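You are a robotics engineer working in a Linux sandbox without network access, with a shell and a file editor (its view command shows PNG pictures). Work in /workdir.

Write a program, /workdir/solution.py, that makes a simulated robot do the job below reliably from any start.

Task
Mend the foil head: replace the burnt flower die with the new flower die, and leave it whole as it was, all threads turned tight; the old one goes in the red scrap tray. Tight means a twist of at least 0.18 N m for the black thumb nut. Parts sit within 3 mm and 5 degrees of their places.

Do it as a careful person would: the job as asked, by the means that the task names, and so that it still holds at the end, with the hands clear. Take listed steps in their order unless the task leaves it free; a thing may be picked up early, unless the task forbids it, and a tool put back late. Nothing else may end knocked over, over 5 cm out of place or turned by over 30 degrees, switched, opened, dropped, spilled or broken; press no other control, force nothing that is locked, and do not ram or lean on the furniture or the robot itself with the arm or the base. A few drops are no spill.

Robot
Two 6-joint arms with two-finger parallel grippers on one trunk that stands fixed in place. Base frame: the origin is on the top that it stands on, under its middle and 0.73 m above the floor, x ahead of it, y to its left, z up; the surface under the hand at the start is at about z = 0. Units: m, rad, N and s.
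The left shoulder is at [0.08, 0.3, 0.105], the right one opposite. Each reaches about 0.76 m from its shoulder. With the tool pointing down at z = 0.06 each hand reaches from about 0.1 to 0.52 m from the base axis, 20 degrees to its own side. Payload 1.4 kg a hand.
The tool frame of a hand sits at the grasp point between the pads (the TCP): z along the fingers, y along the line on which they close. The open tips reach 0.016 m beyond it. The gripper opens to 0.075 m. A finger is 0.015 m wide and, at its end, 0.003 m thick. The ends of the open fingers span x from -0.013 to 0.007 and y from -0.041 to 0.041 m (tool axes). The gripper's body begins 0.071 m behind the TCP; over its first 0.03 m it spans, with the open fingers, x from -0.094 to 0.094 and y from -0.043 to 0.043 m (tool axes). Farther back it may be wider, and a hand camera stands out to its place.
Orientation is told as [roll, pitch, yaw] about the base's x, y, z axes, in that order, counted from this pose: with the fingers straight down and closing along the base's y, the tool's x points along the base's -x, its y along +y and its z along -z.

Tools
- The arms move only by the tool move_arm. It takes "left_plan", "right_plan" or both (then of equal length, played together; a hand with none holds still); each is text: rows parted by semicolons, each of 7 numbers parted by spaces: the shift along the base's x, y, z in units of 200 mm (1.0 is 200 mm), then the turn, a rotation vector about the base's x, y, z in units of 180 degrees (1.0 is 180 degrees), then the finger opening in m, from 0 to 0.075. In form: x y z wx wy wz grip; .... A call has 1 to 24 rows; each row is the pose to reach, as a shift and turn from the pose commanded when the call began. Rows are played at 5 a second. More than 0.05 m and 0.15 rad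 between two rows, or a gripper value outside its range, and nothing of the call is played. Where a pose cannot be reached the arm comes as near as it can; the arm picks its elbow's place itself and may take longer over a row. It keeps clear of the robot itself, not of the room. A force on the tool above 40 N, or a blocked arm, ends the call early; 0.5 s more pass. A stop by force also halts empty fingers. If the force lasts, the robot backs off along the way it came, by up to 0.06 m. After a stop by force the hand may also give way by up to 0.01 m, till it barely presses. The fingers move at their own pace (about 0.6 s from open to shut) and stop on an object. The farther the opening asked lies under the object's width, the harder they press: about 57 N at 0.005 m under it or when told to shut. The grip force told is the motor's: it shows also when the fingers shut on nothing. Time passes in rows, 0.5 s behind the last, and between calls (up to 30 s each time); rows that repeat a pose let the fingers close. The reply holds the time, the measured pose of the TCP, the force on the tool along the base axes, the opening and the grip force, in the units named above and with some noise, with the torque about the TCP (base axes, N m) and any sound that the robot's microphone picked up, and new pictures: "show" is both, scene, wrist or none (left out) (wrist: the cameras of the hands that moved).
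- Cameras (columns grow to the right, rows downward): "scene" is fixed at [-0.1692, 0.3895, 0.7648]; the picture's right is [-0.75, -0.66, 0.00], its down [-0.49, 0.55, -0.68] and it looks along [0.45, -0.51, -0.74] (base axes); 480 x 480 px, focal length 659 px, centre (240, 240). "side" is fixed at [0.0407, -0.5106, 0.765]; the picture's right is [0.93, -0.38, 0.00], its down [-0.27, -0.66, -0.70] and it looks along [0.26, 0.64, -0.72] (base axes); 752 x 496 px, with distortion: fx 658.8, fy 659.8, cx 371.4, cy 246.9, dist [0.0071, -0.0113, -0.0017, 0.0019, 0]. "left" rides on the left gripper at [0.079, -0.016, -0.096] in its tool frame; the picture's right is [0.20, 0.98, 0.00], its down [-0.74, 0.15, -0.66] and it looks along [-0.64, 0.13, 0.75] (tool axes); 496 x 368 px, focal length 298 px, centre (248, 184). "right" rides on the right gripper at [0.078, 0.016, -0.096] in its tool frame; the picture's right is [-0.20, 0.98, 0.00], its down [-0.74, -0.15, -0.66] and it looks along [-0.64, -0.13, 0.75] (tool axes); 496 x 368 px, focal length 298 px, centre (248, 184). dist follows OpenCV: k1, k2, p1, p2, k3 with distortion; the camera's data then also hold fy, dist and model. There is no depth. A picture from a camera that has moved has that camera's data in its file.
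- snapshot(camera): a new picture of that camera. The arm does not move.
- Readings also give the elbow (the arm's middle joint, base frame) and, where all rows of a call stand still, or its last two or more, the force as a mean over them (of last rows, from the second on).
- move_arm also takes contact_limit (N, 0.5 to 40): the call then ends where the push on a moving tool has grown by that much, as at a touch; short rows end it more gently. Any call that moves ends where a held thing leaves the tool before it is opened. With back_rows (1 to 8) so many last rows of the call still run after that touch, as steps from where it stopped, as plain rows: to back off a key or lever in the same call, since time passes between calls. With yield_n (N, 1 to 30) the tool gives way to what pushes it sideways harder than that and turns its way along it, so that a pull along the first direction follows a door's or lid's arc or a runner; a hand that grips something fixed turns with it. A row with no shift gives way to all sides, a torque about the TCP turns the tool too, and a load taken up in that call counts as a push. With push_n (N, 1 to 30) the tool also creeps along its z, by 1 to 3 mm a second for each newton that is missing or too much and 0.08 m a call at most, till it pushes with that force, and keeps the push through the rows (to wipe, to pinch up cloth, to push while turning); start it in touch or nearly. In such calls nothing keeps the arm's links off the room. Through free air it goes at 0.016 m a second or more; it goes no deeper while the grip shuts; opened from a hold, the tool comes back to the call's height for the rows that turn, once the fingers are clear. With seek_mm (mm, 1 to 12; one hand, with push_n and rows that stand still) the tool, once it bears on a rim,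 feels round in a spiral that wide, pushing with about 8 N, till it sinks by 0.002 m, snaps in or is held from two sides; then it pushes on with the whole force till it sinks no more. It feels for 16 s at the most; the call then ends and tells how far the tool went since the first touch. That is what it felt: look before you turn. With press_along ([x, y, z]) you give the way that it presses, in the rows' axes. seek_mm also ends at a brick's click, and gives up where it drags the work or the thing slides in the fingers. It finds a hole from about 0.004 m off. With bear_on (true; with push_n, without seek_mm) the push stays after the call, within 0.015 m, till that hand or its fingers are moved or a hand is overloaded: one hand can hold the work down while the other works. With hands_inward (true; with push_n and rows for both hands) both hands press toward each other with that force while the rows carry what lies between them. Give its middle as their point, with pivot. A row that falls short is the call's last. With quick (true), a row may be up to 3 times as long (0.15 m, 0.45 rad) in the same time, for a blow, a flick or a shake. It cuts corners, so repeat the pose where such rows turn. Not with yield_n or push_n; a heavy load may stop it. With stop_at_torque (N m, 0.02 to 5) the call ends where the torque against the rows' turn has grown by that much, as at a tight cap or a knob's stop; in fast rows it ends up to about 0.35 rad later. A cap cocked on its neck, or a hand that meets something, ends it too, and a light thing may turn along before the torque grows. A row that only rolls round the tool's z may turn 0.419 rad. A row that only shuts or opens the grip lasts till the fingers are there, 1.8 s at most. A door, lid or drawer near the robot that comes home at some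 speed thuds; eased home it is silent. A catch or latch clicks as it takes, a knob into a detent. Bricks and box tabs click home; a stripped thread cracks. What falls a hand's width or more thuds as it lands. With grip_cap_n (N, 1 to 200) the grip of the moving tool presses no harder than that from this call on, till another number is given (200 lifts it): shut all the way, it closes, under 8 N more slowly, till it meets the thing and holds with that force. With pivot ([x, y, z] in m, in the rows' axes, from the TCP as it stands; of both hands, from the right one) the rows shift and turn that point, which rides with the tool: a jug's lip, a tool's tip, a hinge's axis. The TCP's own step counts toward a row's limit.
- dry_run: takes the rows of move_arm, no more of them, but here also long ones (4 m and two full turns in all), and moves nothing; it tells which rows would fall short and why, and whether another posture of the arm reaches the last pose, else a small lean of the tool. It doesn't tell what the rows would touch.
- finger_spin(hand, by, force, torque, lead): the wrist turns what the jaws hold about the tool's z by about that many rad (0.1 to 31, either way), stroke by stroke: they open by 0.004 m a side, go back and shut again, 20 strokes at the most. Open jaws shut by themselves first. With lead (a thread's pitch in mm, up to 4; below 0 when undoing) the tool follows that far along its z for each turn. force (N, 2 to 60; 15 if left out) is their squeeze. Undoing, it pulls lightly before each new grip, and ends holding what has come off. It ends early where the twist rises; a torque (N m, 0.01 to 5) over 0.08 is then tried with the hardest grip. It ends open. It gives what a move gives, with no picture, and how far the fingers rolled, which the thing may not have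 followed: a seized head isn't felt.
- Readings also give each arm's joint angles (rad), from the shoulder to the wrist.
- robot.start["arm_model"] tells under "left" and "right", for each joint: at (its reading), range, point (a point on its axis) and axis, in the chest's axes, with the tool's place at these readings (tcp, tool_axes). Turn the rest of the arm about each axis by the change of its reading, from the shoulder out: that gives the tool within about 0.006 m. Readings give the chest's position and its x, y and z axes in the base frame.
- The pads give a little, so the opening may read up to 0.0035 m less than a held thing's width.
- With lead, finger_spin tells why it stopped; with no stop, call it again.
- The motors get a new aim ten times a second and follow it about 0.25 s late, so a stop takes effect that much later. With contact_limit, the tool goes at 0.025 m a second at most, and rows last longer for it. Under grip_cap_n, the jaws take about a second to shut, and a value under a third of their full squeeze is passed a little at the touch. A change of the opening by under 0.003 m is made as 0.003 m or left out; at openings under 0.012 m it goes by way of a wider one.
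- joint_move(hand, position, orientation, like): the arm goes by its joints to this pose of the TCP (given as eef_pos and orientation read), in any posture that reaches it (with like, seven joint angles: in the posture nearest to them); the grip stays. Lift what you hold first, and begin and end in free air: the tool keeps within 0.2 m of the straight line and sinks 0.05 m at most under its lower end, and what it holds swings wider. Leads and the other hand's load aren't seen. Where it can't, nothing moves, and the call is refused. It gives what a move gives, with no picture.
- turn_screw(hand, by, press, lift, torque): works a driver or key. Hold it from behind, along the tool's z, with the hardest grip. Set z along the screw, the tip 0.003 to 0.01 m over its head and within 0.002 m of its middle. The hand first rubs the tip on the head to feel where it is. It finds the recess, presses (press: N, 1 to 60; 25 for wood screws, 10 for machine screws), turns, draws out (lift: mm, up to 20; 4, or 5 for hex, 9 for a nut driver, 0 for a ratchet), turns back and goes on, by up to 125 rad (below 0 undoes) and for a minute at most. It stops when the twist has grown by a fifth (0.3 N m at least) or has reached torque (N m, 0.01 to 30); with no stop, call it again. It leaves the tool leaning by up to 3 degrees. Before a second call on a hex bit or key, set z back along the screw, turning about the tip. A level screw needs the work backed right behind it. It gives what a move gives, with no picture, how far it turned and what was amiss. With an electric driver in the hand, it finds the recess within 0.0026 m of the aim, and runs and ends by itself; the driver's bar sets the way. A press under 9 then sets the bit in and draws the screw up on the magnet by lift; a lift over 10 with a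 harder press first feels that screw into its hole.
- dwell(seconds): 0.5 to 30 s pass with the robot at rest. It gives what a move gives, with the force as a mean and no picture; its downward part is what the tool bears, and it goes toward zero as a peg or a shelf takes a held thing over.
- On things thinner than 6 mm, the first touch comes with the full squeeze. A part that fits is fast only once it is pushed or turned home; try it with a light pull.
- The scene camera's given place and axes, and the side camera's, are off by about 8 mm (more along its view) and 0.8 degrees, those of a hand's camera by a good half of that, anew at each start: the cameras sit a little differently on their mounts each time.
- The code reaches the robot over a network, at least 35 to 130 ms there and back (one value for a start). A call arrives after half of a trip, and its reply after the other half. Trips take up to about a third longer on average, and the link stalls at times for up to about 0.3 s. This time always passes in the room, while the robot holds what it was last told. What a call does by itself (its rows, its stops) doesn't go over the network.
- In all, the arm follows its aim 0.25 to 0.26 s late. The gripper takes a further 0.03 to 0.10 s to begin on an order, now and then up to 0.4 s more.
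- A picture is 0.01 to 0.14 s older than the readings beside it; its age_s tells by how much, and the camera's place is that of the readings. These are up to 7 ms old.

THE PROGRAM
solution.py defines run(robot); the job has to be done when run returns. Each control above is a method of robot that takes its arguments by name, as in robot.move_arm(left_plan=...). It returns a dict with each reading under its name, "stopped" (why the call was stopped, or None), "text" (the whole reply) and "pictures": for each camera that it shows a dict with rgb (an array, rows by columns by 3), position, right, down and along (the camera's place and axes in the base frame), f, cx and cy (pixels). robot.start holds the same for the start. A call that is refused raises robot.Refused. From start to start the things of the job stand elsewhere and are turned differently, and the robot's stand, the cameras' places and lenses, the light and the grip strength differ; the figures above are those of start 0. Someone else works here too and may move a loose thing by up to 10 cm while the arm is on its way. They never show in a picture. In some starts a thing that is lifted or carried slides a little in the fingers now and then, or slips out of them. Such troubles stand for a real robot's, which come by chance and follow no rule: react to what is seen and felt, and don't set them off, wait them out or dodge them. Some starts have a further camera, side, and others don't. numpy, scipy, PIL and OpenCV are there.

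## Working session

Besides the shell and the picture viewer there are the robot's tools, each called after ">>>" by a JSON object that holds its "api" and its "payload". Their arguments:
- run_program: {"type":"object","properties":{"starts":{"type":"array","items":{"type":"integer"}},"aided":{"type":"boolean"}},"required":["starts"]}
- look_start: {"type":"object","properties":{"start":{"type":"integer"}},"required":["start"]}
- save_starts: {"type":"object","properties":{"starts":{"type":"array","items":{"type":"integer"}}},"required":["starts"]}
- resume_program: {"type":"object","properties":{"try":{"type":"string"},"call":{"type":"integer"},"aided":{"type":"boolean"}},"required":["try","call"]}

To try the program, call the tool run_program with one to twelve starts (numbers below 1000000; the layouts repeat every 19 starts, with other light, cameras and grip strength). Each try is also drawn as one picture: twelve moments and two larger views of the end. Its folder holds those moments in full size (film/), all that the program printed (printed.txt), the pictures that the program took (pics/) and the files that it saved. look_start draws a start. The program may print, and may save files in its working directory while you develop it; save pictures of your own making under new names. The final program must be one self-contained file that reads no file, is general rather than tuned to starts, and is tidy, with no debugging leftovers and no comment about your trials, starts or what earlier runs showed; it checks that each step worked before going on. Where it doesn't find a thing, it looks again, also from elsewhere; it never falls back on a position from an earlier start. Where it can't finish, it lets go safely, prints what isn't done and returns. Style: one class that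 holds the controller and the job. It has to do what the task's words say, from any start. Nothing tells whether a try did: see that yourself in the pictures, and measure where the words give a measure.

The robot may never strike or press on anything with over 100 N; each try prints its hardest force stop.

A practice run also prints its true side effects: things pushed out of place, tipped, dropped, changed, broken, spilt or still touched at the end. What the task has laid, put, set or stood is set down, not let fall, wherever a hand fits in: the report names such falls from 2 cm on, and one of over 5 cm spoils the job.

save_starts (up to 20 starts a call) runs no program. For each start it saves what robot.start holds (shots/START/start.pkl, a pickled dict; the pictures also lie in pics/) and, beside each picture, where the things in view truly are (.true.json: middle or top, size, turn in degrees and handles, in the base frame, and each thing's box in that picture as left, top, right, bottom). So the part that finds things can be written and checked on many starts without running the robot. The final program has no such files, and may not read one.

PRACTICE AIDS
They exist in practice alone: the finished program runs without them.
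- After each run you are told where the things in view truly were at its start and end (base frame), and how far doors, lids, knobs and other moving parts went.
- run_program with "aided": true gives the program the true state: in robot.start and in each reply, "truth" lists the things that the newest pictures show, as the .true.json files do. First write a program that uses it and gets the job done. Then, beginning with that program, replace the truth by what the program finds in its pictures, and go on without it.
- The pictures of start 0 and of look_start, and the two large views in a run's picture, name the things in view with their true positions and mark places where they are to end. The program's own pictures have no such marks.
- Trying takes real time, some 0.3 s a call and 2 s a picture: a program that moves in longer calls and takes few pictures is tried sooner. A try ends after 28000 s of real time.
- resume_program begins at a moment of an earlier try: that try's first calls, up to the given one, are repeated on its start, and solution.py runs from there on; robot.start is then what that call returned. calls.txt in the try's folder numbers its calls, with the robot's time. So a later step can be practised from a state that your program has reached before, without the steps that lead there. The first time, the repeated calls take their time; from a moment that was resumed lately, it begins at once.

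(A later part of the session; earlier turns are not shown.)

```bash
cd /workdir && ls -la . src dev && cat src/a_geom.py src/b_models.py
```

```text
.:
total 64
drwxr-xr-x  8 agent agent  4096 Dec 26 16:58 .
drwxr-xr-x 22 root  root   4096 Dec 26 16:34 ..
drwxr-xr-x  2 agent agent  4096 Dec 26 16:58 dev
drwxr-xr-x  2 agent agent  4096 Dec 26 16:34 pics
drwxr-xr-x 15 agent agent  4096 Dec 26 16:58 runs
drwxr-xr-x 21 agent agent  4096 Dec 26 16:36 shots
-rw-r--r--  1 agent agent 29344 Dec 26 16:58 solution.py
drwxr-xr-x  2 agent agent  4096 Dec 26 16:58 src
drwxr-xr-x  3 agent agent  4096 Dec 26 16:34 start0

dev:
total 284
drwxr-xr-x 2 agent agent   4096 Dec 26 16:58 .
drwxr-xr-x 8 agent agent   4096 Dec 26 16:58 ..
-rw-r--r-- 1 agent agent   2110 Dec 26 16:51 base.py
-rw-r--r-- 1 agent agent   7261 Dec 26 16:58 ctl.py
-rw-r--r-- 1 agent agent    948 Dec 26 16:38 e1.py
-rw-r--r-- 1 agent agent   1587 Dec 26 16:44 e2.py
-rw-r--r-- 1 agent agent   1362 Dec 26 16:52 e3.py
-rw-r--r-- 1 agent agent   1707 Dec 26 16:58 e4.py
-rw-r--r-- 1 agent agent   6643 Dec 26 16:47 finger.pkl
-rw-r--r-- 1 agent agent   4359 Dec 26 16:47 fitfinger.py
-rw-r--r-- 1 agent agent 195059 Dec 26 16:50 headfits.pkl
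-rw-r--r-- 1 agent agent   2223 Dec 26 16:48 headfits.py
-rw-r--r-- 1 agent agent   2035 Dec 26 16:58 hooks.py
-rw-r--r-- 1 agent agent   1402 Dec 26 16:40 kin.py
-rw-r--r-- 1 agent agent   1344 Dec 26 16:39 mont.py
-rw-r--r-- 1 agent agent   1257 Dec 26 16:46 plot.py
-rw-r--r-- 1 agent agent   1145 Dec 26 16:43 shapes.py
-rw-r--r-- 1 agent agent   8813 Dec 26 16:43 vis.py
-rw-r--r-- 1 agent agent    894 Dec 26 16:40 zoom.py

src:
total 32
drwxr-xr-x 2 agent agent 4096 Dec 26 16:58 .
drwxr-xr-x 8 agent agent 4096 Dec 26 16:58 ..
-rw-r--r-- 1 agent agent 5773 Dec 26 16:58 a_geom.py
-rw-r--r-- 1 agent agent 1793 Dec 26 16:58 b_models.py
-rw-r--r-- 1 agent agent 7877 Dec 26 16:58 c_vision.py
-rw-r--r-- 1 agent agent 2898 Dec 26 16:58 d_kin.py
"""Mend the foil head: swap the burnt flower die for the new one and build the head up again."""
import itertools
from types import SimpleNamespace as Record

import cv2
import numpy as np
from numpy.linalg import inv, norm
from scipy.spatial.transform import Rotation

MM = 1e-3
UP = np.array([0.0, 0.0, 1.0])
FINGERS_DOWN = np.diag([-1.0, 1.0, -1.0])
SIDE = {"left": 1, "right": -1}


# ---------------------------------------------------------------- poses (4 x 4 matrices)

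def frame(axes=np.eye(3), place=(0, 0, 0)):
    pose = np.eye(4)
    pose[:3, :3], pose[:3, 3] = axes, place
    return pose


def turn(vector):
    return cv2.Rodrigues(np.asarray(vector, float))[0]


def flat(place, yaw=0.0):
    return frame(turn(UP * yaw), place)


def pointing_down(place, yaw=0.0):
    return frame(turn(UP * yaw) @ FINGERS_DOWN, place)


def apply(pose, points):
    return np.asarray(points) @ pose[:3, :3].T + pose[:3, 3]


def nudge(pose, step):
    """Shift a pose and turn it about its own origin, both along the base axes."""
    return frame(turn(step[3:]) @ pose[:3, :3], pose[:3, 3] + step[:3])


def raised(pose, by):
    return frame(pose[:3, :3], pose[:3, 3] + UP * by)


def at_height(pose, z):
    return raised(pose, z - pose[2, 3])


def offset(to, start):
    """The step with which nudge takes start to to."""
    return np.r_[to[:3, 3] - start[:3, 3], Rotation.from_matrix(to[:3, :3] @ start[:3, :3].T).as_rotvec()]


def yaw_of(pose):
    return np.arctan2(-pose[0, 1], pose[1, 1])


def tilt_of(pose):
    return np.arccos(np.clip(pose[2, 2], -1, 1))


def wrap(angle, period=2 * np.pi):
    return (angle + period / 2) % period - period / 2


def spread(across, height, tilt, yaw):
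    """Standard deviations of a pose, given in mm and degrees."""
    return np.r_[np.array([across, across, height]) * MM, np.radians([tilt, tilt, yaw])]


# ---------------------------------------------------------------- edge models (sizes in mm)

def shape(points=(), tangents=(), boxes=(), drums=()):
    """Points on a thing's edges with their directions, and the boxes and upright drums that hide them."""
    return Record(points=np.reshape(points, (-1, 3)), tangents=np.reshape(tangents, (-1, 3)),
                  boxes=np.reshape(boxes, (-1, 2, 3)), drums=np.reshape(drums, (-1, 5)))


def join(*shapes):
    return shape(*(np.concatenate(field) for field in zip(*(vars(s).values() for s in shapes))))


def moved(model, x, y, z):
    by = np.array([x, y, z]) * MM
    return shape(model.points + by, model.tangents, model.boxes + by, model.drums + (by[0], by[1], 0, by[2], by[2]))


def line(a, b, pitch=2.0):
    a, b = np.array(a, float), np.array(b, float)
    count = max(1, int(norm(b - a) / pitch))
    return shape((a + np.outer((np.arange(count) + 0.5) / count, b - a)) * MM, [(b - a) / norm(b - a)] * count)


def rectangle(x, y, z, pitch=2.0):
    corners = [(x, y, z), (-x, y, z), (-x, -y, z), (x, -y, z)]
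    return join(*(line(corners[i - 1], corners[i], pitch) for i in range(4)))


def ring(radius, z, pitch=2.0):
    angle = np.linspace(0, 2 * np.pi, max(12, int(2 * np.pi * radius / pitch)), endpoint=False)
    cos, sin = np.cos(angle), np.sin(angle)
    return shape(np.c_[radius * cos, radius * sin, z + 0 * cos] * MM, np.c_[-sin, cos, 0 * cos])


def block(x, y, foot, top, window=0, pitch=2.0):
    edges = [rectangle(x, y, foot, pitch), rectangle(x, y, top, pitch)]
    if top - foot > 7:
        edges += [line((a, b, foot + 1), (a, b, top - 1), pitch) for a in (x, -x) for b in (y, -y)]
    pieces = [(-x, -y, x, y)]
    if window:
        edges += [rectangle(window, window, top, pitch), rectangle(window, window, foot, pitch)]
        pieces = [(-x, -y, -window, y), (window, -y, x, y), (-x, -y, x, -window), (-x, window, x, y)]
    boxes = [[(a + 0.15, b + 0.15, foot + 0.05), (c - 0.15, d - 0.15, top - 0.15)] for a, b, c, d in pieces]
    return join(shape(boxes=np.array(boxes) * MM), *edges)


def drum(radius, foot, top, pitch=2.0):
    return join(shape(drums=np.array([0, 0, radius, foot, top]) * MM), ring(radius, foot, pitch), ring(radius, top, pitch))


def hidden(model, eye, points):
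    """Which points the model's body hides from the eye (all in the model's frame)."""
    sight = eye - points
    sight = np.where(abs(sight) < 1e-9, 1e-9, sight)
    out = np.zeros(len(points), bool)
    for low, high in model.boxes:
        a, b = (low - points) / sight, (high - points) / sight
        out |= np.maximum(np.minimum(a, b).max(1), 0) < np.minimum(np.maximum(a, b).min(1), 1)
    for x, y, radius, foot, top in model.drums:
        a, b = (foot + 0.05 * MM - points[:, 2]) / sight[:, 2], (top - 0.2 * MM - points[:, 2]) / sight[:, 2]
        enter, leave = np.maximum(np.minimum(a, b), 0), np.minimum(np.maximum(a, b), 1)
        start, way = points[:, :2] - (x, y), sight[:, :2]
        nearest = np.clip(-(start * way).sum(1) / (way ** 2).sum(1), enter, leave)
        out |= (enter < leave) & (norm(start + nearest[:, None] * way, axis=1) < radius - 0.2 * MM)
    return out


def outline(model, eye):
    """The edge points and drum contours that the eye can see."""
    points, tangents = [model.points], [model.tangents]
    for x, y, radius, foot, top in model.drums:
        way = eye[:2] - (x, y)
        if norm(way) > 2 * radius:
            z = np.arange(foot + MM, top, 1.5 * MM)
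            for angle in np.arctan2(way[1], way[0]) + np.array([1, -1]) * np.arccos(radius / norm(way)):
                points.append(np.c_[0 * z + x + radius * np.cos(angle), 0 * z + y + radius * np.sin(angle), z])
                tangents.append(np.tile(UP, (len(z), 1)))
    points, tangents = np.vstack(points), np.vstack(tangents)
    seen = ~hidden(model, eye, points)
    return points[seen], tangents[seen]


STUD = 64
BASE = join(block(105, 36, -0.4, 4.2, pitch=3), block(84, 28, 5, 24, pitch=3),
            *(moved(ring(4, 5), x, y, 0) for x in (96, -96) for y in (26.5, -26.5)))
FRAME = block(82, 29, 0, 10, window=17, pitch=3)
GUIDE = block(78, 26, 0, 10, window=20, pitch=3)
NUT = join(drum(12.6, 10, 22), drum(7, 0, 10), ring(4.2, 22))
DIE = join(block(21, 21, 0, 6), block(16, 16, 6, 31))


def fingers(gap, eye):
    """The contour of the two fingers in the tool frame, as the hand's camera sees it."""
    edges = []
    for side in (1, -1):
        tip, far_tip, back, bend, knee, far_root = np.array(
            [(5.7, -0.19, 16.06), (-6.53, -0.26, 15), (6.27, 2.61, 16.93), (6.4, 7.57, -10.94),
             (6.38, 24.62, -51.89), (-63.03, 2.87, -48.52)]) * (1, side, 1) + (0, side * gap / MM / 2, 0)
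        pieces = [(back, bend, 0.02, 0.88, 2), (bend, knee, 0.1, 0.87, 2), (tip, back, 0.15, 0.85, 0.6)]
        if eye[1] * side < gap / 2 - 0.004:
            pieces += [(far_tip, far_root, 0.02, 0.76, 3), (tip, far_tip, 0.1, 0.9, 1.8)]
        edges += [line(a + (b - a) * start, a + (b - a) * end, pitch) for a, b, start, end, pitch in pieces]
    return join(*edges)


def gripper_hulls(gap):
    """Convex pieces, in the tool frame, that cover the gripper in its own camera's picture."""
    end = [(7.5, -1, 17.5), (-8, -1, 16.5), (7.5, 3.8, 18), (-8, 3.8, 16.5)]
    bend = [(7.5, -1, -10), (-32, -1, -10), (7.5, 8.5, -10), (-32, 8.5, -10)]
    root = [(9, 0, -70), (-82, 0, -68), (8, 26, -50), (-50, 26, -50), (8, 26, -70)]
    body = [(x, y, z) for x, z in ((9, -57), (20, -72), (-70, -62)) for y in (90, -90)]
    return [(np.array(piece) * MM + (0, gap / 2, 0)) * (1, side, 1)
            for piece in (end + bend, bend + root) for side in (1, -1)] + [np.array(body) * MM]
```

```bash
cd /workdir && cat src/c_vision.py src/d_kin.py
```

```text
# ---------------------------------------------------------------- pictures

def camera_pose(picture):
    axes = np.array([picture["right"], picture["down"], picture["along"]], float).T
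    return frame(Rotation.from_matrix(axes).as_matrix(), picture["position"])


def make_view(picture, pose):
    """A picture without distortion, its colour gradients and the pose that its camera is taken to have."""
    rgb = np.ascontiguousarray(picture["rgb"][..., :3])
    focal = np.array([picture["f"], picture.get("fy", picture["f"])], float)
    centre = np.array([picture["cx"], picture["cy"]]) - 0.5
    if picture.get("dist") is not None:
        lens = np.array([[focal[0], 0, centre[0]], [0, focal[1], centre[1]], [0, 0, 1]])
        rgb = cv2.undistort(rgb, lens, np.array(picture["dist"], float))
    tone = cv2.GaussianBlur(np.sqrt(rgb.astype(np.float32) + 6), (0, 0), 0.6)
    return Record(rgb=rgb, pose=pose, focal=focal, centre=centre, size=np.array(rgb.shape[1::-1]),
                  du=cv2.Scharr(tone, -1, 1, 0) / 32, dv=cv2.Scharr(tone, -1, 0, 1) / 32,
                  open=np.ones(rgb.shape[:2], np.uint8), maps=None)


def project(view, points):
    local = (np.asarray(points) - view.pose[:3, 3]) @ view.pose[:3, :3]
    return local[..., :2] / np.maximum(local[..., 2:], 0.01) * view.focal + view.centre


def ray(view, pixels):
    slope = (np.asarray(pixels, float) - view.centre) / view.focal
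    return np.concatenate([slope, np.ones(slope.shape[:-1] + (1,))], -1) @ view.pose[:3, :3].T


def on_level(view, pixels, z):
    way = ray(view, pixels)
    return view.pose[:3, 3] + way * (z - view.pose[2, 3]) / np.minimum(way[..., 2:], -1e-3)


def cover(view, points):
    """Leave the hull of these points out of all later measuring."""
    hull = cv2.convexHull(np.clip(project(view, points), -5000, 5000).round().astype(np.int32))
    cv2.fillConvexPoly(view.open, hull, 0)
    cv2.polylines(view.open, [hull], True, 0, 3)


def in_sight(view, pixels):
    index = np.clip(pixels, 0, view.size - 1).round().astype(int)
    return (pixels > 2).all(-1) & (pixels < view.size - 3).all(-1) & (view.open[index[..., 1], index[..., 0]] > 0)


def visible_edges(view, model, pose, others=(), whole=False):
    """The model's edge points in the base frame, their pixels and their normals in the picture."""
    points, tangents = outline(model, apply(inv(pose), view.pose[:3, 3]))
    points, tangents = apply(pose, points), tangents @ pose[:3, :3].T
    pixels = project(view, points)
    keep = in_sight(view, pixels) | whole
    for other, place in others:
        keep &= ~hidden(other, apply(inv(place), view.pose[:3, 3]), apply(inv(place), points))
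    along = project(view, points + tangents * 1e-4) - pixels
    along /= norm(along, axis=1, keepdims=True) + 1e-12
    return points[keep], pixels[keep], (along[:, ::-1] * (1, -1))[keep]


def firmness(contrast):
    contrast = np.maximum(contrast, 0)
    return contrast ** 2 / (contrast ** 2 + 0.35 ** 2)


def crossings(view, pixels, normals, reach):
    """Where picture edges cross each normal (in pixels from its point), and how firm they are."""
    steps = np.arange(-reach, reach + 0.01, 0.5)
    du = dv = 0
    for aside in (-1.2, 0, 1.2):
        spots = (pixels + aside * normals[:, ::-1] * (1, -1))[:, None] + normals[:, None] * steps[:, None]
        du = du + cv2.remap(view.du, spots.astype(np.float32), None, cv2.INTER_LINEAR) / 3
        dv = dv + cv2.remap(view.dv, spots.astype(np.float32), None, cv2.INTER_LINEAR) / 3
    nu, nv = normals[:, None, :1], normals[:, None, 1:]
    across = norm(du * nu + dv * nv, axis=-1)
    contrast = (across - norm(du * nv - dv * nu, axis=-1))[:, 1:-1]
    before, here, after = across[:, :-2], across[:, 1:-1], across[:, 2:]
    peak = (here > before) & (here >= after)
    places = steps[1:-1] + peak * 0.25 * (before - after) / np.minimum(before - 2 * here + after, -1e-6)
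    return places, peak * firmness(contrast) * (1 + 0.1 * np.clip(contrast, 0, 3))


def fit(view, model, pose, doubt, others=(), widths=(4, 2.5, 1.5, 1, 0.8), expected=None):
    """Pull a model onto the picture's edges. The match is the share of its edge points that found one."""
    expected = pose if expected is None else expected
    stiffness = np.diag(doubt ** -2.0)
    for width in widths:
        points, pixels, normals = visible_edges(view, model, pose, others)
        if len(points) < 12:
            return Record(pose=pose, match=0.0, count=0, information=np.zeros((6, 6)))
        places, firm = crossings(view, pixels, normals, np.ceil(2.5 * width) + 1)
        local = apply(inv(pose), points)
        for _ in range(3):
            points = apply(pose, local)
            now = project(view, points)
            miss = places - ((now - pixels) * normals).sum(1)[:, None]
            votes = firm * np.exp(-0.5 * (miss / width) ** 2)
            total = votes.sum(1)
            weight = total / (total + 0.4) / (2 * max(width, 1) ** 2)
            slope = np.stack([((project(view, points + 1e-5 * axis) - now) * normals).sum(1) / 1e-5
                              for axis in np.eye(3)], 1)
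            slope = np.hstack([slope, np.cross(points - pose[:3, 3], slope)])
            information = slope.T @ (slope * weight[:, None])
            pull = 1.3 * slope.T @ (weight * (votes * miss).sum(1) / (total + 1e-9))
            pose = nudge(pose, np.linalg.solve(information + stiffness, pull - stiffness @ offset(pose, expected)))
    return Record(pose=pose, match=np.minimum(votes.max(1), 1).mean(), count=len(points), information=information)


def edge_maps(view):
    """For twelve directions, how much more of an edge each pixel is than its surroundings."""
    if view.maps is None:
        maps = []
        for angle in np.arange(12) * np.pi / 12:
            cos, sin = np.float32(np.cos(angle)), np.float32(np.sin(angle))
            edge = firmness(norm(view.du * cos + view.dv * sin, axis=-1) - 1.5 * norm(view.du * sin - view.dv * cos, axis=-1))
            edge = cv2.GaussianBlur(edge, (0, 0), 1.2)
            maps.append((edge - 0.7 * cv2.blur(edge, (15, 15))) * view.open)
        view.maps = np.pad(np.array(maps), ((0, 0), (1, 1), (1, 1)))
    return view.maps


def search(view, model, guesses, reach, doubt, others=(), level=False, tries=5):
    """Slide each guessed pose over the picture by up to reach pixels, fit the best ones and give the best fit.

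    With level the guesses keep their height, else their distance from the camera."""
    maps, steps, eye = edge_maps(view), np.arange(-reach, reach + 1, 2, dtype=int), view.pose[:3, 3]
    found = []
    for pose in guesses:
        _, pixels, normals = visible_edges(view, model, pose, whole=True)
        every = max(1, len(pixels) // 200)
        pixels, normals = pixels[::every].round().astype(int) + 1, normals[::every]
        layer = np.round(np.arctan2(normals[:, 1], normals[:, 0]) * 12 / np.pi).astype(int) % 12
        u, v = (np.clip(pixels[:, [i]] + steps, 0, view.size[i] + 1) for i in (0, 1))
        score = maps[layer[:, None, None], v[:, :, None], u[:, None, :]].mean(0)
        row, column = np.unravel_index(score.argmax(), score.shape)
        middle = apply(pose, model.points.mean(0))
        pixel = project(view, middle) + (steps[column], steps[row])
        way = ray(view, pixel)
        place = on_level(view, pixel, middle[2]) if level else eye + way * norm(middle - eye) / norm(way)
        found.append((score.max(), frame(pose[:3, :3], pose[:3, 3] + place - middle)))
    found.sort(key=lambda item: -item[0])
    return max((fit(view, model, pose, doubt, others) for _, pose in found[:tries]),
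               key=lambda result: result.match * result.count ** 0.3)


def scatter(pose, doubt, count):
    draws = np.random.default_rng(0).normal(size=(count - 1, 6))
    return [pose] + [nudge(pose, draw * doubt) for draw in draws]


# ---------------------------------------------------------------- the arm's geometry

JOINTS = [0, 1, 3, 4, 5, 6]
DEAD_BAND = np.array([7, 17, 17, 12, 13, 20]) * 1e-3       # rad by which friction holds each joint back
SAG = np.array([0, 30, -42, 48, 0, 0]) * 1e-3              # rad by which the links hang off their readings
JOINT_DOUBT = np.array([20, 20, 25, 35, 30, 50]) * 1e-3


def make_chain(start, hand):
    model = start["arm_model"][hand]
    chest = frame(np.array(start["chest axes"], float).T, start["chest position"])
    axes = np.array(model["axis"])[JOINTS] @ chest[:3, :3].T
    tool = frame(Rotation.from_matrix(np.array(model["tool_axes"]).T).as_matrix(), model["tcp"])
    return Record(rest=np.array(model["at"])[JOINTS], limits=np.array(model["range"])[JOINTS] + (0.04, -0.04),
                  points=apply(chest, np.array(model["point"])[JOINTS]), tool=chest @ tool,
                  axes=axes / norm(axes, axis=1, keepdims=True))


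def forward(chain, joints):
    """The tool's pose and the Jacobian at these joint angles."""
    link, axes, points = np.eye(4), [], []
    for axis, point, angle in zip(chain.axes, chain.points, joints - chain.rest):
        axes.append(link[:3, :3] @ axis)
        points.append(apply(link, point))
        rotation = turn(axis * angle)
        link = link @ frame(rotation, point - rotation @ point)
    tool = link @ chain.tool
    return tool, np.vstack([np.cross(axes, tool[:3, 3] - np.array(points)).T, np.transpose(axes)])


def solve(chain, pose):
    """Joint angles for a pose, or as near as the limits allow; the place goes before the direction."""
    joints, scale = chain.rest.copy(), np.array([1, 1, 1, 0.03, 0.03, 0.03])
    way = pose[:2, 3] - chain.points[0, :2]
    joints[0] = np.arctan2(way[1], way[0]) * chain.axes[0, 2]
    joints[5] = wrap(yaw_of(pose) - np.arctan2(way[1], way[0])) * chain.axes[5, 2]
    for _ in range(40):
        joints = np.clip(joints, *chain.limits.T)
        tool, jacobian = forward(chain, joints)
        miss, free = offset(pose, tool), np.ones(6)
        for _ in range(2):
            slope = jacobian * scale[:, None] * free
            step = np.linalg.solve(slope.T @ slope + 1e-6 * np.eye(6), slope.T @ (miss * scale))
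            free = free * ~((joints <= chain.limits[:, 0]) & (step < 0) | (joints >= chain.limits[:, 1]) & (step > 0))
        if abs(step).max() < 2e-4:
            break
        joints = joints + step * min(1, 0.3 / abs(step).max())
    return Record(joints=joints, jacobian=jacobian, tool=tool, short=norm(miss[:3]), lean=norm(miss[3:]))


def shiver(jacobian):
    """The tool's step when all joints turn by their dead band, in the senses that move the tool least."""
    steps = [jacobian @ (DEAD_BAND * (1, *signs)) for signs in itertools.product((1, -1), repeat=5)]
    return min(steps, key=lambda step: norm(step * (1, 1, 1, 0.15, 0.15, 0.15)))
```

```bash
cd /workdir && cat dev/ctl.py dev/hooks.py dev/e4.py dev/mont.py dev/zoom.py
```

```text
class Job:
    def __init__(self, robot):
        self.robot, self.reading = robot, robot.start
        self.arms = {}
        for hand in SIDE:
            self.arms[hand] = Record(chain=make_chain(robot.start, hand), command=self.read_pose(hand), grip=0.075,
                                     mount=None, nominal=None, sightings=[], weights=None, held=None, hold=None)
        self.parts = {}
        self.head = None

    def read_pose(self, hand):
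        axes = Rotation.from_euler("xyz", self.reading[hand + "_orientation"]).as_matrix() @ FINGERS_DOWN
        return frame(axes, self.reading[hand + "_eef_pos"])

    def gap(self, hand):
        return self.reading[hand + "_finger_gap"]

    def call(self, control, **arguments):
        reply = getattr(self.robot, control)(**arguments)
        if "left_eef_pos" in reply:
            self.reading = reply
        return reply

    # ---- calibration
    def basis(self, hand, pose):
        jacobian = solve(self.arms[hand].chain, pose).jacobian
        mount = np.kron(np.diag([0.001, 0.005]), pose[:3, :3])
        return jacobian @ SAG, np.hstack([jacobian * JOINT_DOUBT, mount, np.eye(6)[:, :3] * (0.012, 0.012, 0.002)])

    @staticmethod
    def kernel(a, b):
        apart = norm(offset(a.pose, b.pose) * (1, 1, 1, 0.08, 0.08, 0.08)) / 0.07
        return a.basis @ b.basis.T + np.diag(spread(1.0, 1.0, 0.3, 0.3) ** 2) * np.exp(-0.5 * apart ** 2)

    def error(self, hand, pose):
        arm = self.arms[hand]
        mean, basis = self.basis(hand, pose)
        here = Record(pose=pose, basis=basis)
        return mean + sum(self.kernel(here, s) @ w for s, w in zip(arm.sightings, arm.weights if arm.sightings else ()))

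    def learn(self, hand, read, true, doubt):
        arm = self.arms[hand]
        mean, basis = self.basis(hand, read)
        arm.sightings = arm.sightings[-24:] + [Record(pose=read, basis=basis, miss=offset(true, read) - mean, doubt=doubt)]
        table = np.block([[self.kernel(a, b) + (a.doubt if a is b else 0) for b in arm.sightings] for a in arm.sightings])
        arm.weights = np.linalg.solve(table, np.concatenate([s.miss for s in arm.sightings])).reshape(-1, 6)

    def believed(self, hand, read=None):
        read = self.read_pose(hand) if read is None else read
        return nudge(read, self.error(hand, read))

    def command_for(self, hand, pose):
        command = pose
        for _ in range(2):
            command = nudge(pose, -self.error(hand, command))
        return command

    # ---- motion
    def play(self, hand, poses, **options):
        arm = self.arms[hand]
        for first in range(0, len(poses), 24):
            rows = [np.r_[offset(pose, arm.command) / (0.2, 0.2, 0.2, np.pi, np.pi, np.pi), arm.grip] for pose in poses[first:first + 24]]
            plan = ";".join(" ".join(f"{value:.5f}" for value in row) for row in rows)
            reply = self.call("move_arm", **{hand + "_plan": plan}, **options)
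            if reply["stopped"] or "out of reach" in reply["text"] or "push_n" in options:
                arm.command = self.read_pose(hand)
                return False
            arm.command = poses[first + len(rows) - 1]
        return True

    def path(self, hand, start, end, pace=0.03):
        step = offset(end, start)
        count = max(1, int(np.ceil(max(norm(step[:3]) / pace, norm(step[3:]) / 0.13))))
        poses = []
        for i in range(1, count + 1):
            pose = nudge(start, step * i / count)
            posture = solve(self.arms[hand].chain, pose)
            poses.append(pose if posture.lean < 0.002 and posture.short < 0.0005 else posture.tool)
        return poses

    def fade(self, hand, pose):
        step = shiver(solve(self.arms[hand].chain, pose).jacobian)
        sizes = np.linspace(2.0, 0.7, 8) * (-1) ** np.arange(8)
        return [nudge(pose, step * size) for size in np.repeat(sizes, 2)] + [pose]

    def move(self, hand, pose, settle=False, pace=0.03, **options):
        arm = self.arms[hand]
        poses = self.path(hand, arm.command, self.command_for(hand, pose), pace)
        if settle:
            poses += self.fade(hand, poses[-1])
        done = self.play(hand, poses, **options)
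        if settle and done:
            arm.command = self.read_pose(hand)
        return done

    def travel(self, hand, pose, height=0.11, settle=False):
        arm = self.arms[hand]
        here = self.believed(hand, arm.command)
        stops = [at_height(here, max(height, here[2, 3])), at_height(pose, max(height, pose[2, 3])), pose]
        poses = [arm.command]
        for stop in stops:
            poses += self.path(hand, poses[-1], self.command_for(hand, stop))
        if settle:
            poses += self.fade(hand, poses[-1])
        done = self.play(hand, poses[1:])
        if settle and done:
            arm.command = self.read_pose(hand)
        return done

    def set_grip(self, hand, opening, **options):
        arm = self.arms[hand]
        arm.grip = opening
        self.play(hand, [arm.command] * 2, **options)

    # ---- seeing
    def calibrate_camera(self, hand):
        arm = self.arms[hand]
        picture = self.call("snapshot", camera=hand)["pictures"][hand]
        arm.nominal = inv(self.read_pose(hand)) @ camera_pose(picture)
        view = make_view(picture, arm.nominal)
        model = fingers(self.gap(hand), arm.nominal[:3, 3])
        found = search(view, model, scatter(np.eye(4), spread(4.5, 4.5, 0, 0), 60), 30, spread(5, 5, 0.3, 0.3))
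        arm.mount = inv(found.pose) @ arm.nominal
        self.note('mount', hand, found.match, offset(arm.mount, arm.nominal)[:3] / MM)

    def look(self, hand):
        arm = self.arms[hand]
        picture = self.call("snapshot", camera=hand)["pictures"][hand]
        read = camera_pose(picture) @ inv(arm.nominal)
        tool = self.believed(hand, read)
        view = make_view(picture, tool @ arm.mount)
        view.read, view.tool, view.hand = read, tool, hand
        for hull in gripper_hulls(self.gap(hand)):
            cover(view, apply(tool, hull))
        return view

    def head_model(self):
        return join(BASE, *(moved(p.model, *p.seat) for p in self.parts.values() if p.where == "head"))

    def sight_head(self, hand):
        arm = self.arms[hand]
        view = self.look(hand)
        others = [(arm.held.model, view.tool @ arm.hold)] if arm.held else []
        model = self.head_model()
        found = fit(view, model, self.head, spread(5, 5, 2, 2), others) if arm.sightings else None
        if not found or found.match < 0.55:
            found = search(view, model, scatter(self.head, spread(0, 7, 2.3, 3), 40), 60, spread(20, 20, 5, 5), others)
        true = self.head @ inv(found.pose) @ view.tool
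        self.note('head', hand, found.match, found.count, offset(true, view.tool) * (1e3, 1e3, 1e3, 57, 57, 57))
        self.show(view, [(model, found.pose)] + others)
        if found.match > 0.5:
            lever = np.eye(6)
            lever[:3, 3:] = np.cross(np.eye(3), found.pose[:3, 3] - view.tool[:3, 3])
            doubt = lever @ inv(found.information + np.diag(spread(20, 20, 5, 5) ** -2)) @ lever.T * 4 + np.diag(spread(0.5, 0.4, 0.15, 0.15) ** 2)
            self.learn(hand, view.read, true, doubt)
        return found



# ======== development hooks
import pickle, traceback, time as _time
def draw(view,items,sc=2,gamma=.7):
    im=cv2.resize((255*(view.rgb/255.)**gamma).astype(np.uint8),None,fx=sc,fy=sc,interpolation=cv2.INTER_CUBIC)
    for j,(m,T) in enumerate(items):
        _,uv,_=visible_edges(view,m,T,[it for i,it in enumerate(items) if i!=j])
        for u,v in (uv+.5)*sc-.5: cv2.circle(im,(int(round(u*4)),int(round(v*4))),3,[(0,255,0),(255,0,255),(0,255,255)][j%3],-1,cv2.LINE_AA,2)
    return im
class Dev(Job):
    def __init__(s,robot):
        s.log=[('start',{},robot.start)];s.out=open('notes.txt','w');super().__init__(robot)
    def call(s,control,**k):
        o=super().call(control,**k);s.log.append((control,k,o))
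        if control!='snapshot':
            h=k.get('hand') or ('left' if 'left_plan' in k else 'right')
            extra=[l for l in o['text'].split('\n') if not l.startswith(('left_','right_','chest','t:')) and 'joints allow' not in l]
            if extra or o['stopped']: s.note('  !',control,h,o['stopped'],extra)
        return o
    def note(s,*a):
        def f(x):
            if isinstance(x,np.ndarray): return '['+' '.join('%.1f'%v for v in x.ravel())+']'
            return '%.3g'%x if isinstance(x,(float,np.floating)) else str(x)
        print(len(s.log)-1,*map(f,a),file=s.out,flush=True)
    def state(s,h,tag=''):
        r=s.reading;T=s.believed(h)
        s.note(tag,h,'t',int(r['t']),T[:3,3]*1e3,'yaw',np.degrees(yaw_of(T)),'tilt',np.degrees(T[:2,2]),'F',np.array(r[h+'_wrist_force']),'gap',r[h+'_finger_gap']*1e3,r[h+'_finger_force'])
    def show(s,view,items):
        cv2.imwrite('v%03d.jpg'%(len(s.log)-1),draw(view,items)[...,::-1])
    def true(s,name):
        for n,k,o in s.log[::-1]:
            l=[t for t in o.get('truth') or [] if name in t['name'] and 'centre' in t]
            if l: return l
        return []
    def tell(s,name):
        s.note('   truth',[(t['centre'],t['yaw'],t['tilt']) for t in s.true(name)])
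    def save(s): pickle.dump(s.log,open('log.pkl','wb'))
def run(robot):
    d=Dev(robot)
    try:
        c=d.true('guide')[0]['centre'];d.head=flat((c[0],c[1],0),np.pi/2)
        for n,m,seat in (('old',DIE,(0,0,16)),('frame',FRAME,(0,0,24)),('guide',GUIDE,(0,0,34)),('nutA',NUT,(-64,0,44)),('nutB',NUT,(64,0,44))):
            d.parts[n]=Record(model=m,seat=seat,where='head')
        h='right'
        d.move(h,pointing_down((.28,-.3,.14)));d.calibrate_camera(h)
        for n,y,spot in (('nutA',-.064,(.2,-.3)),('nutB',.064,(.25,-.3))):
            nut=np.array([c[0],c[1]+y,0]);yaw=np.arctan2(nut[1]+.3,nut[0]-.06)
            d.set_grip(h,.05)
            d.travel(h,pointing_down(nut+(0,0,.115),yaw),settle=True);d.sight_head(h)
            d.move(h,pointing_down(nut+(0,0,.09),yaw),settle=True);d.sight_head(h);d.state(h)
            d.move(h,pointing_down(nut+(0,0,.066),yaw),settle=True);d.sight_head(h);d.state(h)
            d.set_grip(h,0.0);d.state(h,'shut');d.sight_head(h);d.tell('nut')
            for i in range(6):
                o=d.call('finger_spin',hand=h,by=-12.566,lead=-1.25);d.arms[h].command=d.read_pose(h);d.state(h,'spun');d.look(h);d.tell('nut')
                if o[h+'_finger_force']>3: break
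            else: return
            d.arms[h].grip=0.0
            d.move(h,at_height(d.believed(h),.11));d.look(h);d.tell('nut');d.state(h)
            d.parts[n].where='table'
            d.travel(h,pointing_down((*spot,.05),0),settle=True);d.look(h);d.tell('nut');d.state(h)
            d.move(h,pointing_down((*spot,.018),0),pace=.004);d.look(h);d.tell('nut');d.state(h)
            d.arms[h].command=d.read_pose(h)
            d.set_grip(h,.05);d.move(h,at_height(d.believed(h),.06));d.look(h);d.tell('nut')
    finally: d.save()
import sys,pickle,numpy as np
from PIL import Image,ImageDraw
def pics(run):
    log=pickle.load(open(f'{run}/log.pkl','rb'))
    out=[]
    for i,(n,k,o) in enumerate(log):
        for c,p in (o.get('pictures') or {}).items(): out.append((i,c,p))
    return log,out
def montage(items,fn,cols=3,scale=1.0,crop=None):
    ims=[]
    for lab,im in items:
        im=Image.fromarray(im) if not isinstance(im,Image.Image) else im
        if crop: im=im.crop(crop)
        if scale!=1: im=im.resize((int(im.width*scale),int(im.height*scale)),Image.LANCZOS)
        im=im.copy();ImageDraw.Draw(im).text((3,3),str(lab),fill=(0,255,255)); ims.append(im)
    w=max(i.width for i in ims);h=max(i.height for i in ims)
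    W=Image.new('RGB',(w*min(cols,len(ims)),h*((len(ims)+cols-1)//cols)))
    for j,im in enumerate(ims): W.paste(im,(w*(j%cols),h*(j//cols)))
    W.save(fn)
if __name__=='__main__':
    log,P=pics(sys.argv[1])
    sel=sys.argv[2] if len(sys.argv)>2 else 'all'
    if sel=='all': it=[(f'{i} {c}',p['rgb']) for i,c,p in P if i>0 and c in('left','right')]
    else:
        ids=[int(x) for x in sel.split(',')]; it=[(f'{i} {c}',p['rgb']) for j in ids for i,c,p in P if i==j]
    montage(it,'/tmp/m.png',int(sys.argv[3]) if len(sys.argv)>3 else 3,float(sys.argv[4]) if len(sys.argv)>4 else 1,eval(sys.argv[5]) if len(sys.argv)>5 else None)
import sys,pickle,numpy as np
from PIL import Image,ImageDraw
def zoom(rgb,box,sc,gamma=0.7,grid=20):
    a=(255*(rgb/255.)**gamma).astype(np.uint8)
    im=Image.fromarray(a).crop(box).resize(((box[2]-box[0])*sc,(box[3]-box[1])*sc),Image.BICUBIC)
    d=ImageDraw.Draw(im)
    if grid:
        for x in range((box[0]//grid+1)*grid,box[2],grid):
            X=(x-box[0]+.5)*sc; d.line([(X,0),(X,8)],fill=(0,255,255)); d.text((X+2,8),str(x),fill=(0,255,255))
        for y in range((box[1]//grid+1)*grid,box[3],grid):
            Y=(y-box[1]+.5)*sc; d.line([(0,Y),(8,Y)],fill=(0,255,255)); d.text((10,Y-5),str(y),fill=(0,255,255))
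    return im
if __name__=='__main__':
    log=pickle.load(open(f'{sys.argv[1]}/log.pkl','rb'))
    p=list(log[int(sys.argv[2])][2]['pictures'].values())[0]
    zoom(p['rgb'],eval(sys.argv[3]),int(sys.argv[4])).save(sys.argv[5] if len(sys.argv)>5 else '/tmp/z.png')
```

```bash
cd /workdir && ls runs runs/006* && cat runs/006_start2/notes.txt | cut -c1-260 | head -70; cat runs/006_start2/calls.txt | cut -c1-150 | head -30
```

```text
runs:
002_start0
003_start0
003_start1
003_start10
003_start12
003_start16
003_start17
003_start2
003_start9
004_start1
004_start3
005_start9
006_start2

runs/006_start2:
calls.txt
film
film.png
log.pkl
notes.txt
pics
printed.txt
solution.py
v006.jpg
v008.jpg
v010.jpg
v012.jpg
v030.jpg
v032.jpg
v034.jpg
v036.jpg
2 mount right 0.981 [-14.1 3.2 4.2]
6 head right 0.777 893 [1.7 -2.2 -1.0 0.7 -0.0 4.1]
8 head right 0.783 853 [-0.1 -0.7 -0.4 0.2 0.0 -0.0]
8  right t 13 [310.8 -144.1 89.1] yaw 31.8 tilt [-0.1 -0.0] F [0.2 0.5 0.1] gap 50.2 0.1
10 head right 0.788 766 [-0.6 -0.1 -0.1 0.0 -0.0 0.0]
10  right t 18 [308.7 -144.5 66.1] yaw 32.3 tilt [0.1 0.0] F [-1.9 0.1 -0.6] gap 50.2 0
11 shut right t 19 [308.7 -144.4 66.1] yaw 32.3 tilt [0.2 0.1] F [-1.1 0.0 1.0] gap 25.1 54.1
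12 head right 0.79 746 [-0.3 -0.2 0.0 0.0 -0.1 -0.1]
12    truth [([0.31, -0.016, 0.055], -90.0, 0), ([0.31, -0.144, 0.055], -90.0, 0)]
13   ! finger_spin right None ['fingers rolled: -2.95', 'strokes: 4']
13 spun right t 83 [310.9 -143.7 67.2] yaw 148 tilt [0.1 -0.5] F [-0.2 0.7 0.5] gap 74.9 0.1
14    truth [([0.31, -0.016, 0.055], -90.0, 0), ([0.31, -0.144, 0.056], 74.0, 0)]
15   ! finger_spin right the arm has no room for the strokes ['fingers rolled: -0.052', 'strokes: 3', 'stopped: the arm has no room for the strokes']
15 spun right t 115 [306.6 -141.0 63.3] yaw 161 tilt [-0.4 -1.2] F [3.5 1.2 0.8] gap 25.5 14.8
16    truth [([0.31, -0.016, 0.055], -90.0, 0), ([0.31, -0.144, 0.056], 74.0, 0)]
18    truth [([0.31, -0.016, 0.055], -90.0, 0), ([0.31, -0.144, 0.056], 75.0, 0)]
18  right t 116 [306.0 -142.0 65.4] yaw 161 tilt [-1.9 -2.4] F [1.7 -5.3 -33.5] gap 25.1 52.4
19   ! move_arm right stopped in row 13 (right hand): the force on the tool passed its limit at 40 N (the readings are from after the stop); the commanded pose is now the measured one ['stops so far: 1, the hardest at 40 N', 'stopped in row 13 (right hand): th
20    truth [([0.31, -0.016, 0.055], -90.0, 0), ([0.31, -0.144, 0.055], 16.0, 0)]
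20  right t 120 [308.5 -143.1 68.3] yaw 95.4 tilt [4.0 12.4] F [-0.3 -0.9 -0.1] gap 25.5 54.6
21   ! move_arm right None ['stops so far: 1, the hardest at 40 N']
22   ! move_arm right None ["right hand out of reach, approached as far as the arm can: row 13 (row 13: the arm would meet the robot's body; short by 0.003 m and 0.035 rad)", 'stops so far: 1, the hardest at 40 N']
23    truth [([0.31, -0.016, 0.055], -90.0, 0), ([0.31, -0.144, 0.055], -32.0, 0)]
23  right t 128 [307.1 -155.4 64.5] yaw 41.1 tilt [16.3 26.6] F [5.2 35.0 1.7] gap 25.8 54.1
24   ! move_arm right stopped in row 1 (right hand): the force on the tool passed its limit at 40 N (the readings are from after the stop); the commanded pose is now the measured one ['stops so far: 2, the hardest at 40 N', 'stopped in row 1 (right hand): the 
25   ! move_arm right None ['stops so far: 2, the hardest at 40 N']
26    truth [([0.31, -0.016, 0.055], -90.0, 0), ([0.31, -0.144, 0.055], -8.0, 0)]
27   ! move_arm right None ['stops so far: 2, the hardest at 40 N']
28   ! move_arm right None ['stops so far: 2, the hardest at 40 N']
29   ! move_arm right None ['stops so far: 2, the hardest at 40 N']
30 head right 0.816 163 [4.2 -1.2 1.3 0.5 0.2 0.2]
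31   ! move_arm right None ['stops so far: 2, the hardest at 40 N']
32 head right 0.791 409 [0.0 0.1 -0.1 0.3 0.3 0.2]
32  right t 142 [310.2 -16.6 92.0] yaw 48.6 tilt [0.1 0.2] F [-1.0 -1.5 -0.3] gap 50.2 0
33   ! move_arm right None ['stops so far: 2, the hardest at 40 N']
34 head right 0.739 402 [-0.0 -0.5 -0.1 -0.0 0.0 -0.0]
34  right t 147 [309.6 -16.4 66.2] yaw 49 tilt [0.1 -0.0] F [-2.1 -1.6 -1.1] gap 50.2 0
35   ! move_arm right None ['stops so far: 2, the hardest at 40 N']
35 shut right t 148 [309.6 -16.3 66.2] yaw 49 tilt [0.1 -0.0] F [-2.9 -2.8 0.0] gap 24.3 54.4
36 head right 0.759 355 [-0.2 -0.1 -0.1 -0.1 -0.1 -0.0]
36    truth [([0.31, -0.016, 0.055], -90.0, 0), ([0.31, -0.144, 0.055], -8.0, 0)]
37   ! finger_spin right None ['stops so far: 2, the hardest at 40 N', 'fingers rolled: -1.92', 'strokes: 5']
37 spun right t 229 [310.2 -7.4 63.6] yaw 175 tilt [0.6 0.5] F [-1.0 0.5 -0.8] gap 74.9 0
38    truth [([0.31, -0.016, 0.055], 12.0, 0), ([0.31, -0.144, 0.055], -8.0, 0)]
39   ! finger_spin right the grip shut on nothing ['stops so far: 2, the hardest at 40 N', 'fingers rolled: 0.0', 'strokes: 0', 'stopped: the grip shut on nothing']
39 spun right t 248 [307.7 -12.9 62.0] yaw 175 tilt [-0.2 -1.2] F [0.4 2.0 0.0] gap 26.2 11.9
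40    truth [([0.31, -0.016, 0.055], 11.0, 0), ([0.31, -0.144, 0.055], -8.0, 0)]
41   ! move_arm right None ['stops so far: 2, the hardest at 40 N']
42    truth [([0.31, -0.016, 0.055], 10.0, 0), ([0.31, -0.144, 0.055], -8.0, 0)]
42  right t 249 [306.7 -13.7 64.4] yaw 175 tilt [-2.5 -2.2] F [-0.3 -6.6 -28.0] gap 24.3 54.2
43   ! move_arm right stopped in row 12 (right hand): the force on the tool passed its limit at 40 N (the readings are from after the stop); the commanded pose is now the measured one ['stops so far: 3, the hardest at 40 N', 'stopped in row 12 (right hand): th
44    truth [([0.31, -0.016, 0.055], -47.0, 0), ([0.31, -0.144, 0.055], -8.0, 0)]
44  right t 252 [309.7 -15.0 66.2] yaw 118 tilt [-0.3 17.4] F [-0.5 -1.1 -1.8] gap 25.5 54.5
45   ! move_arm right None ['stops so far: 3, the hardest at 40 N']
46   ! move_arm right stopped in row 15 (right hand): the force on the tool passed its limit at 40 N (the readings are from after the stop); the commanded pose is now the measured one ['stops so far: 4, the hardest at 40 N', 'stopped in row 15 (right hand): th
47    truth [([0.31, -0.016, 0.055], -88.0, 0), ([0.31, -0.144, 0.055], -8.0, 0)]
47  right t 261 [312.5 -19.7 65.4] yaw 76.4 tilt [6.8 34.2] F [-1.3 -0.9 3.3] gap 24.3 53.6
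48   ! move_arm right None ['stops so far: 4, the hardest at 40 N']
49   ! move_arm right None ['stops so far: 4, the hardest at 40 N']
50    truth [([0.31, -0.016, 0.055], -88.0, 0), ([0.31, -0.144, 0.055], -8.0, 0)]
1 1.4 s move_arm
2 1.5 s snapshot
3 2.8 s move_arm
4 8.2 s move_arm
5 9.0 s move_arm
6 9.0 s snapshot
7 13.7 s move_arm
8 13.8 s snapshot
9 18.0 s move_arm
10 18.1 s snapshot
11 19.3 s move_arm
12 19.4 s snapshot
13 83.9 s finger_spin
14 83.9 s snapshot
15 115.9 s finger_spin
16 115.9 s snapshot
17 116.9 s move_arm
18 117.0 s snapshot
19 120.2 s move_arm
20 120.3 s snapshot
21 125.7 s move_arm
22 128.9 s move_arm
23 129.0 s snapshot
24 129.8 s move_arm
25 130.6 s move_arm
26 130.7 s snapshot
27 131.7 s move_arm
28 137.1 s move_arm
29 138.3 s move_arm
30 138.4 s snapshot
```

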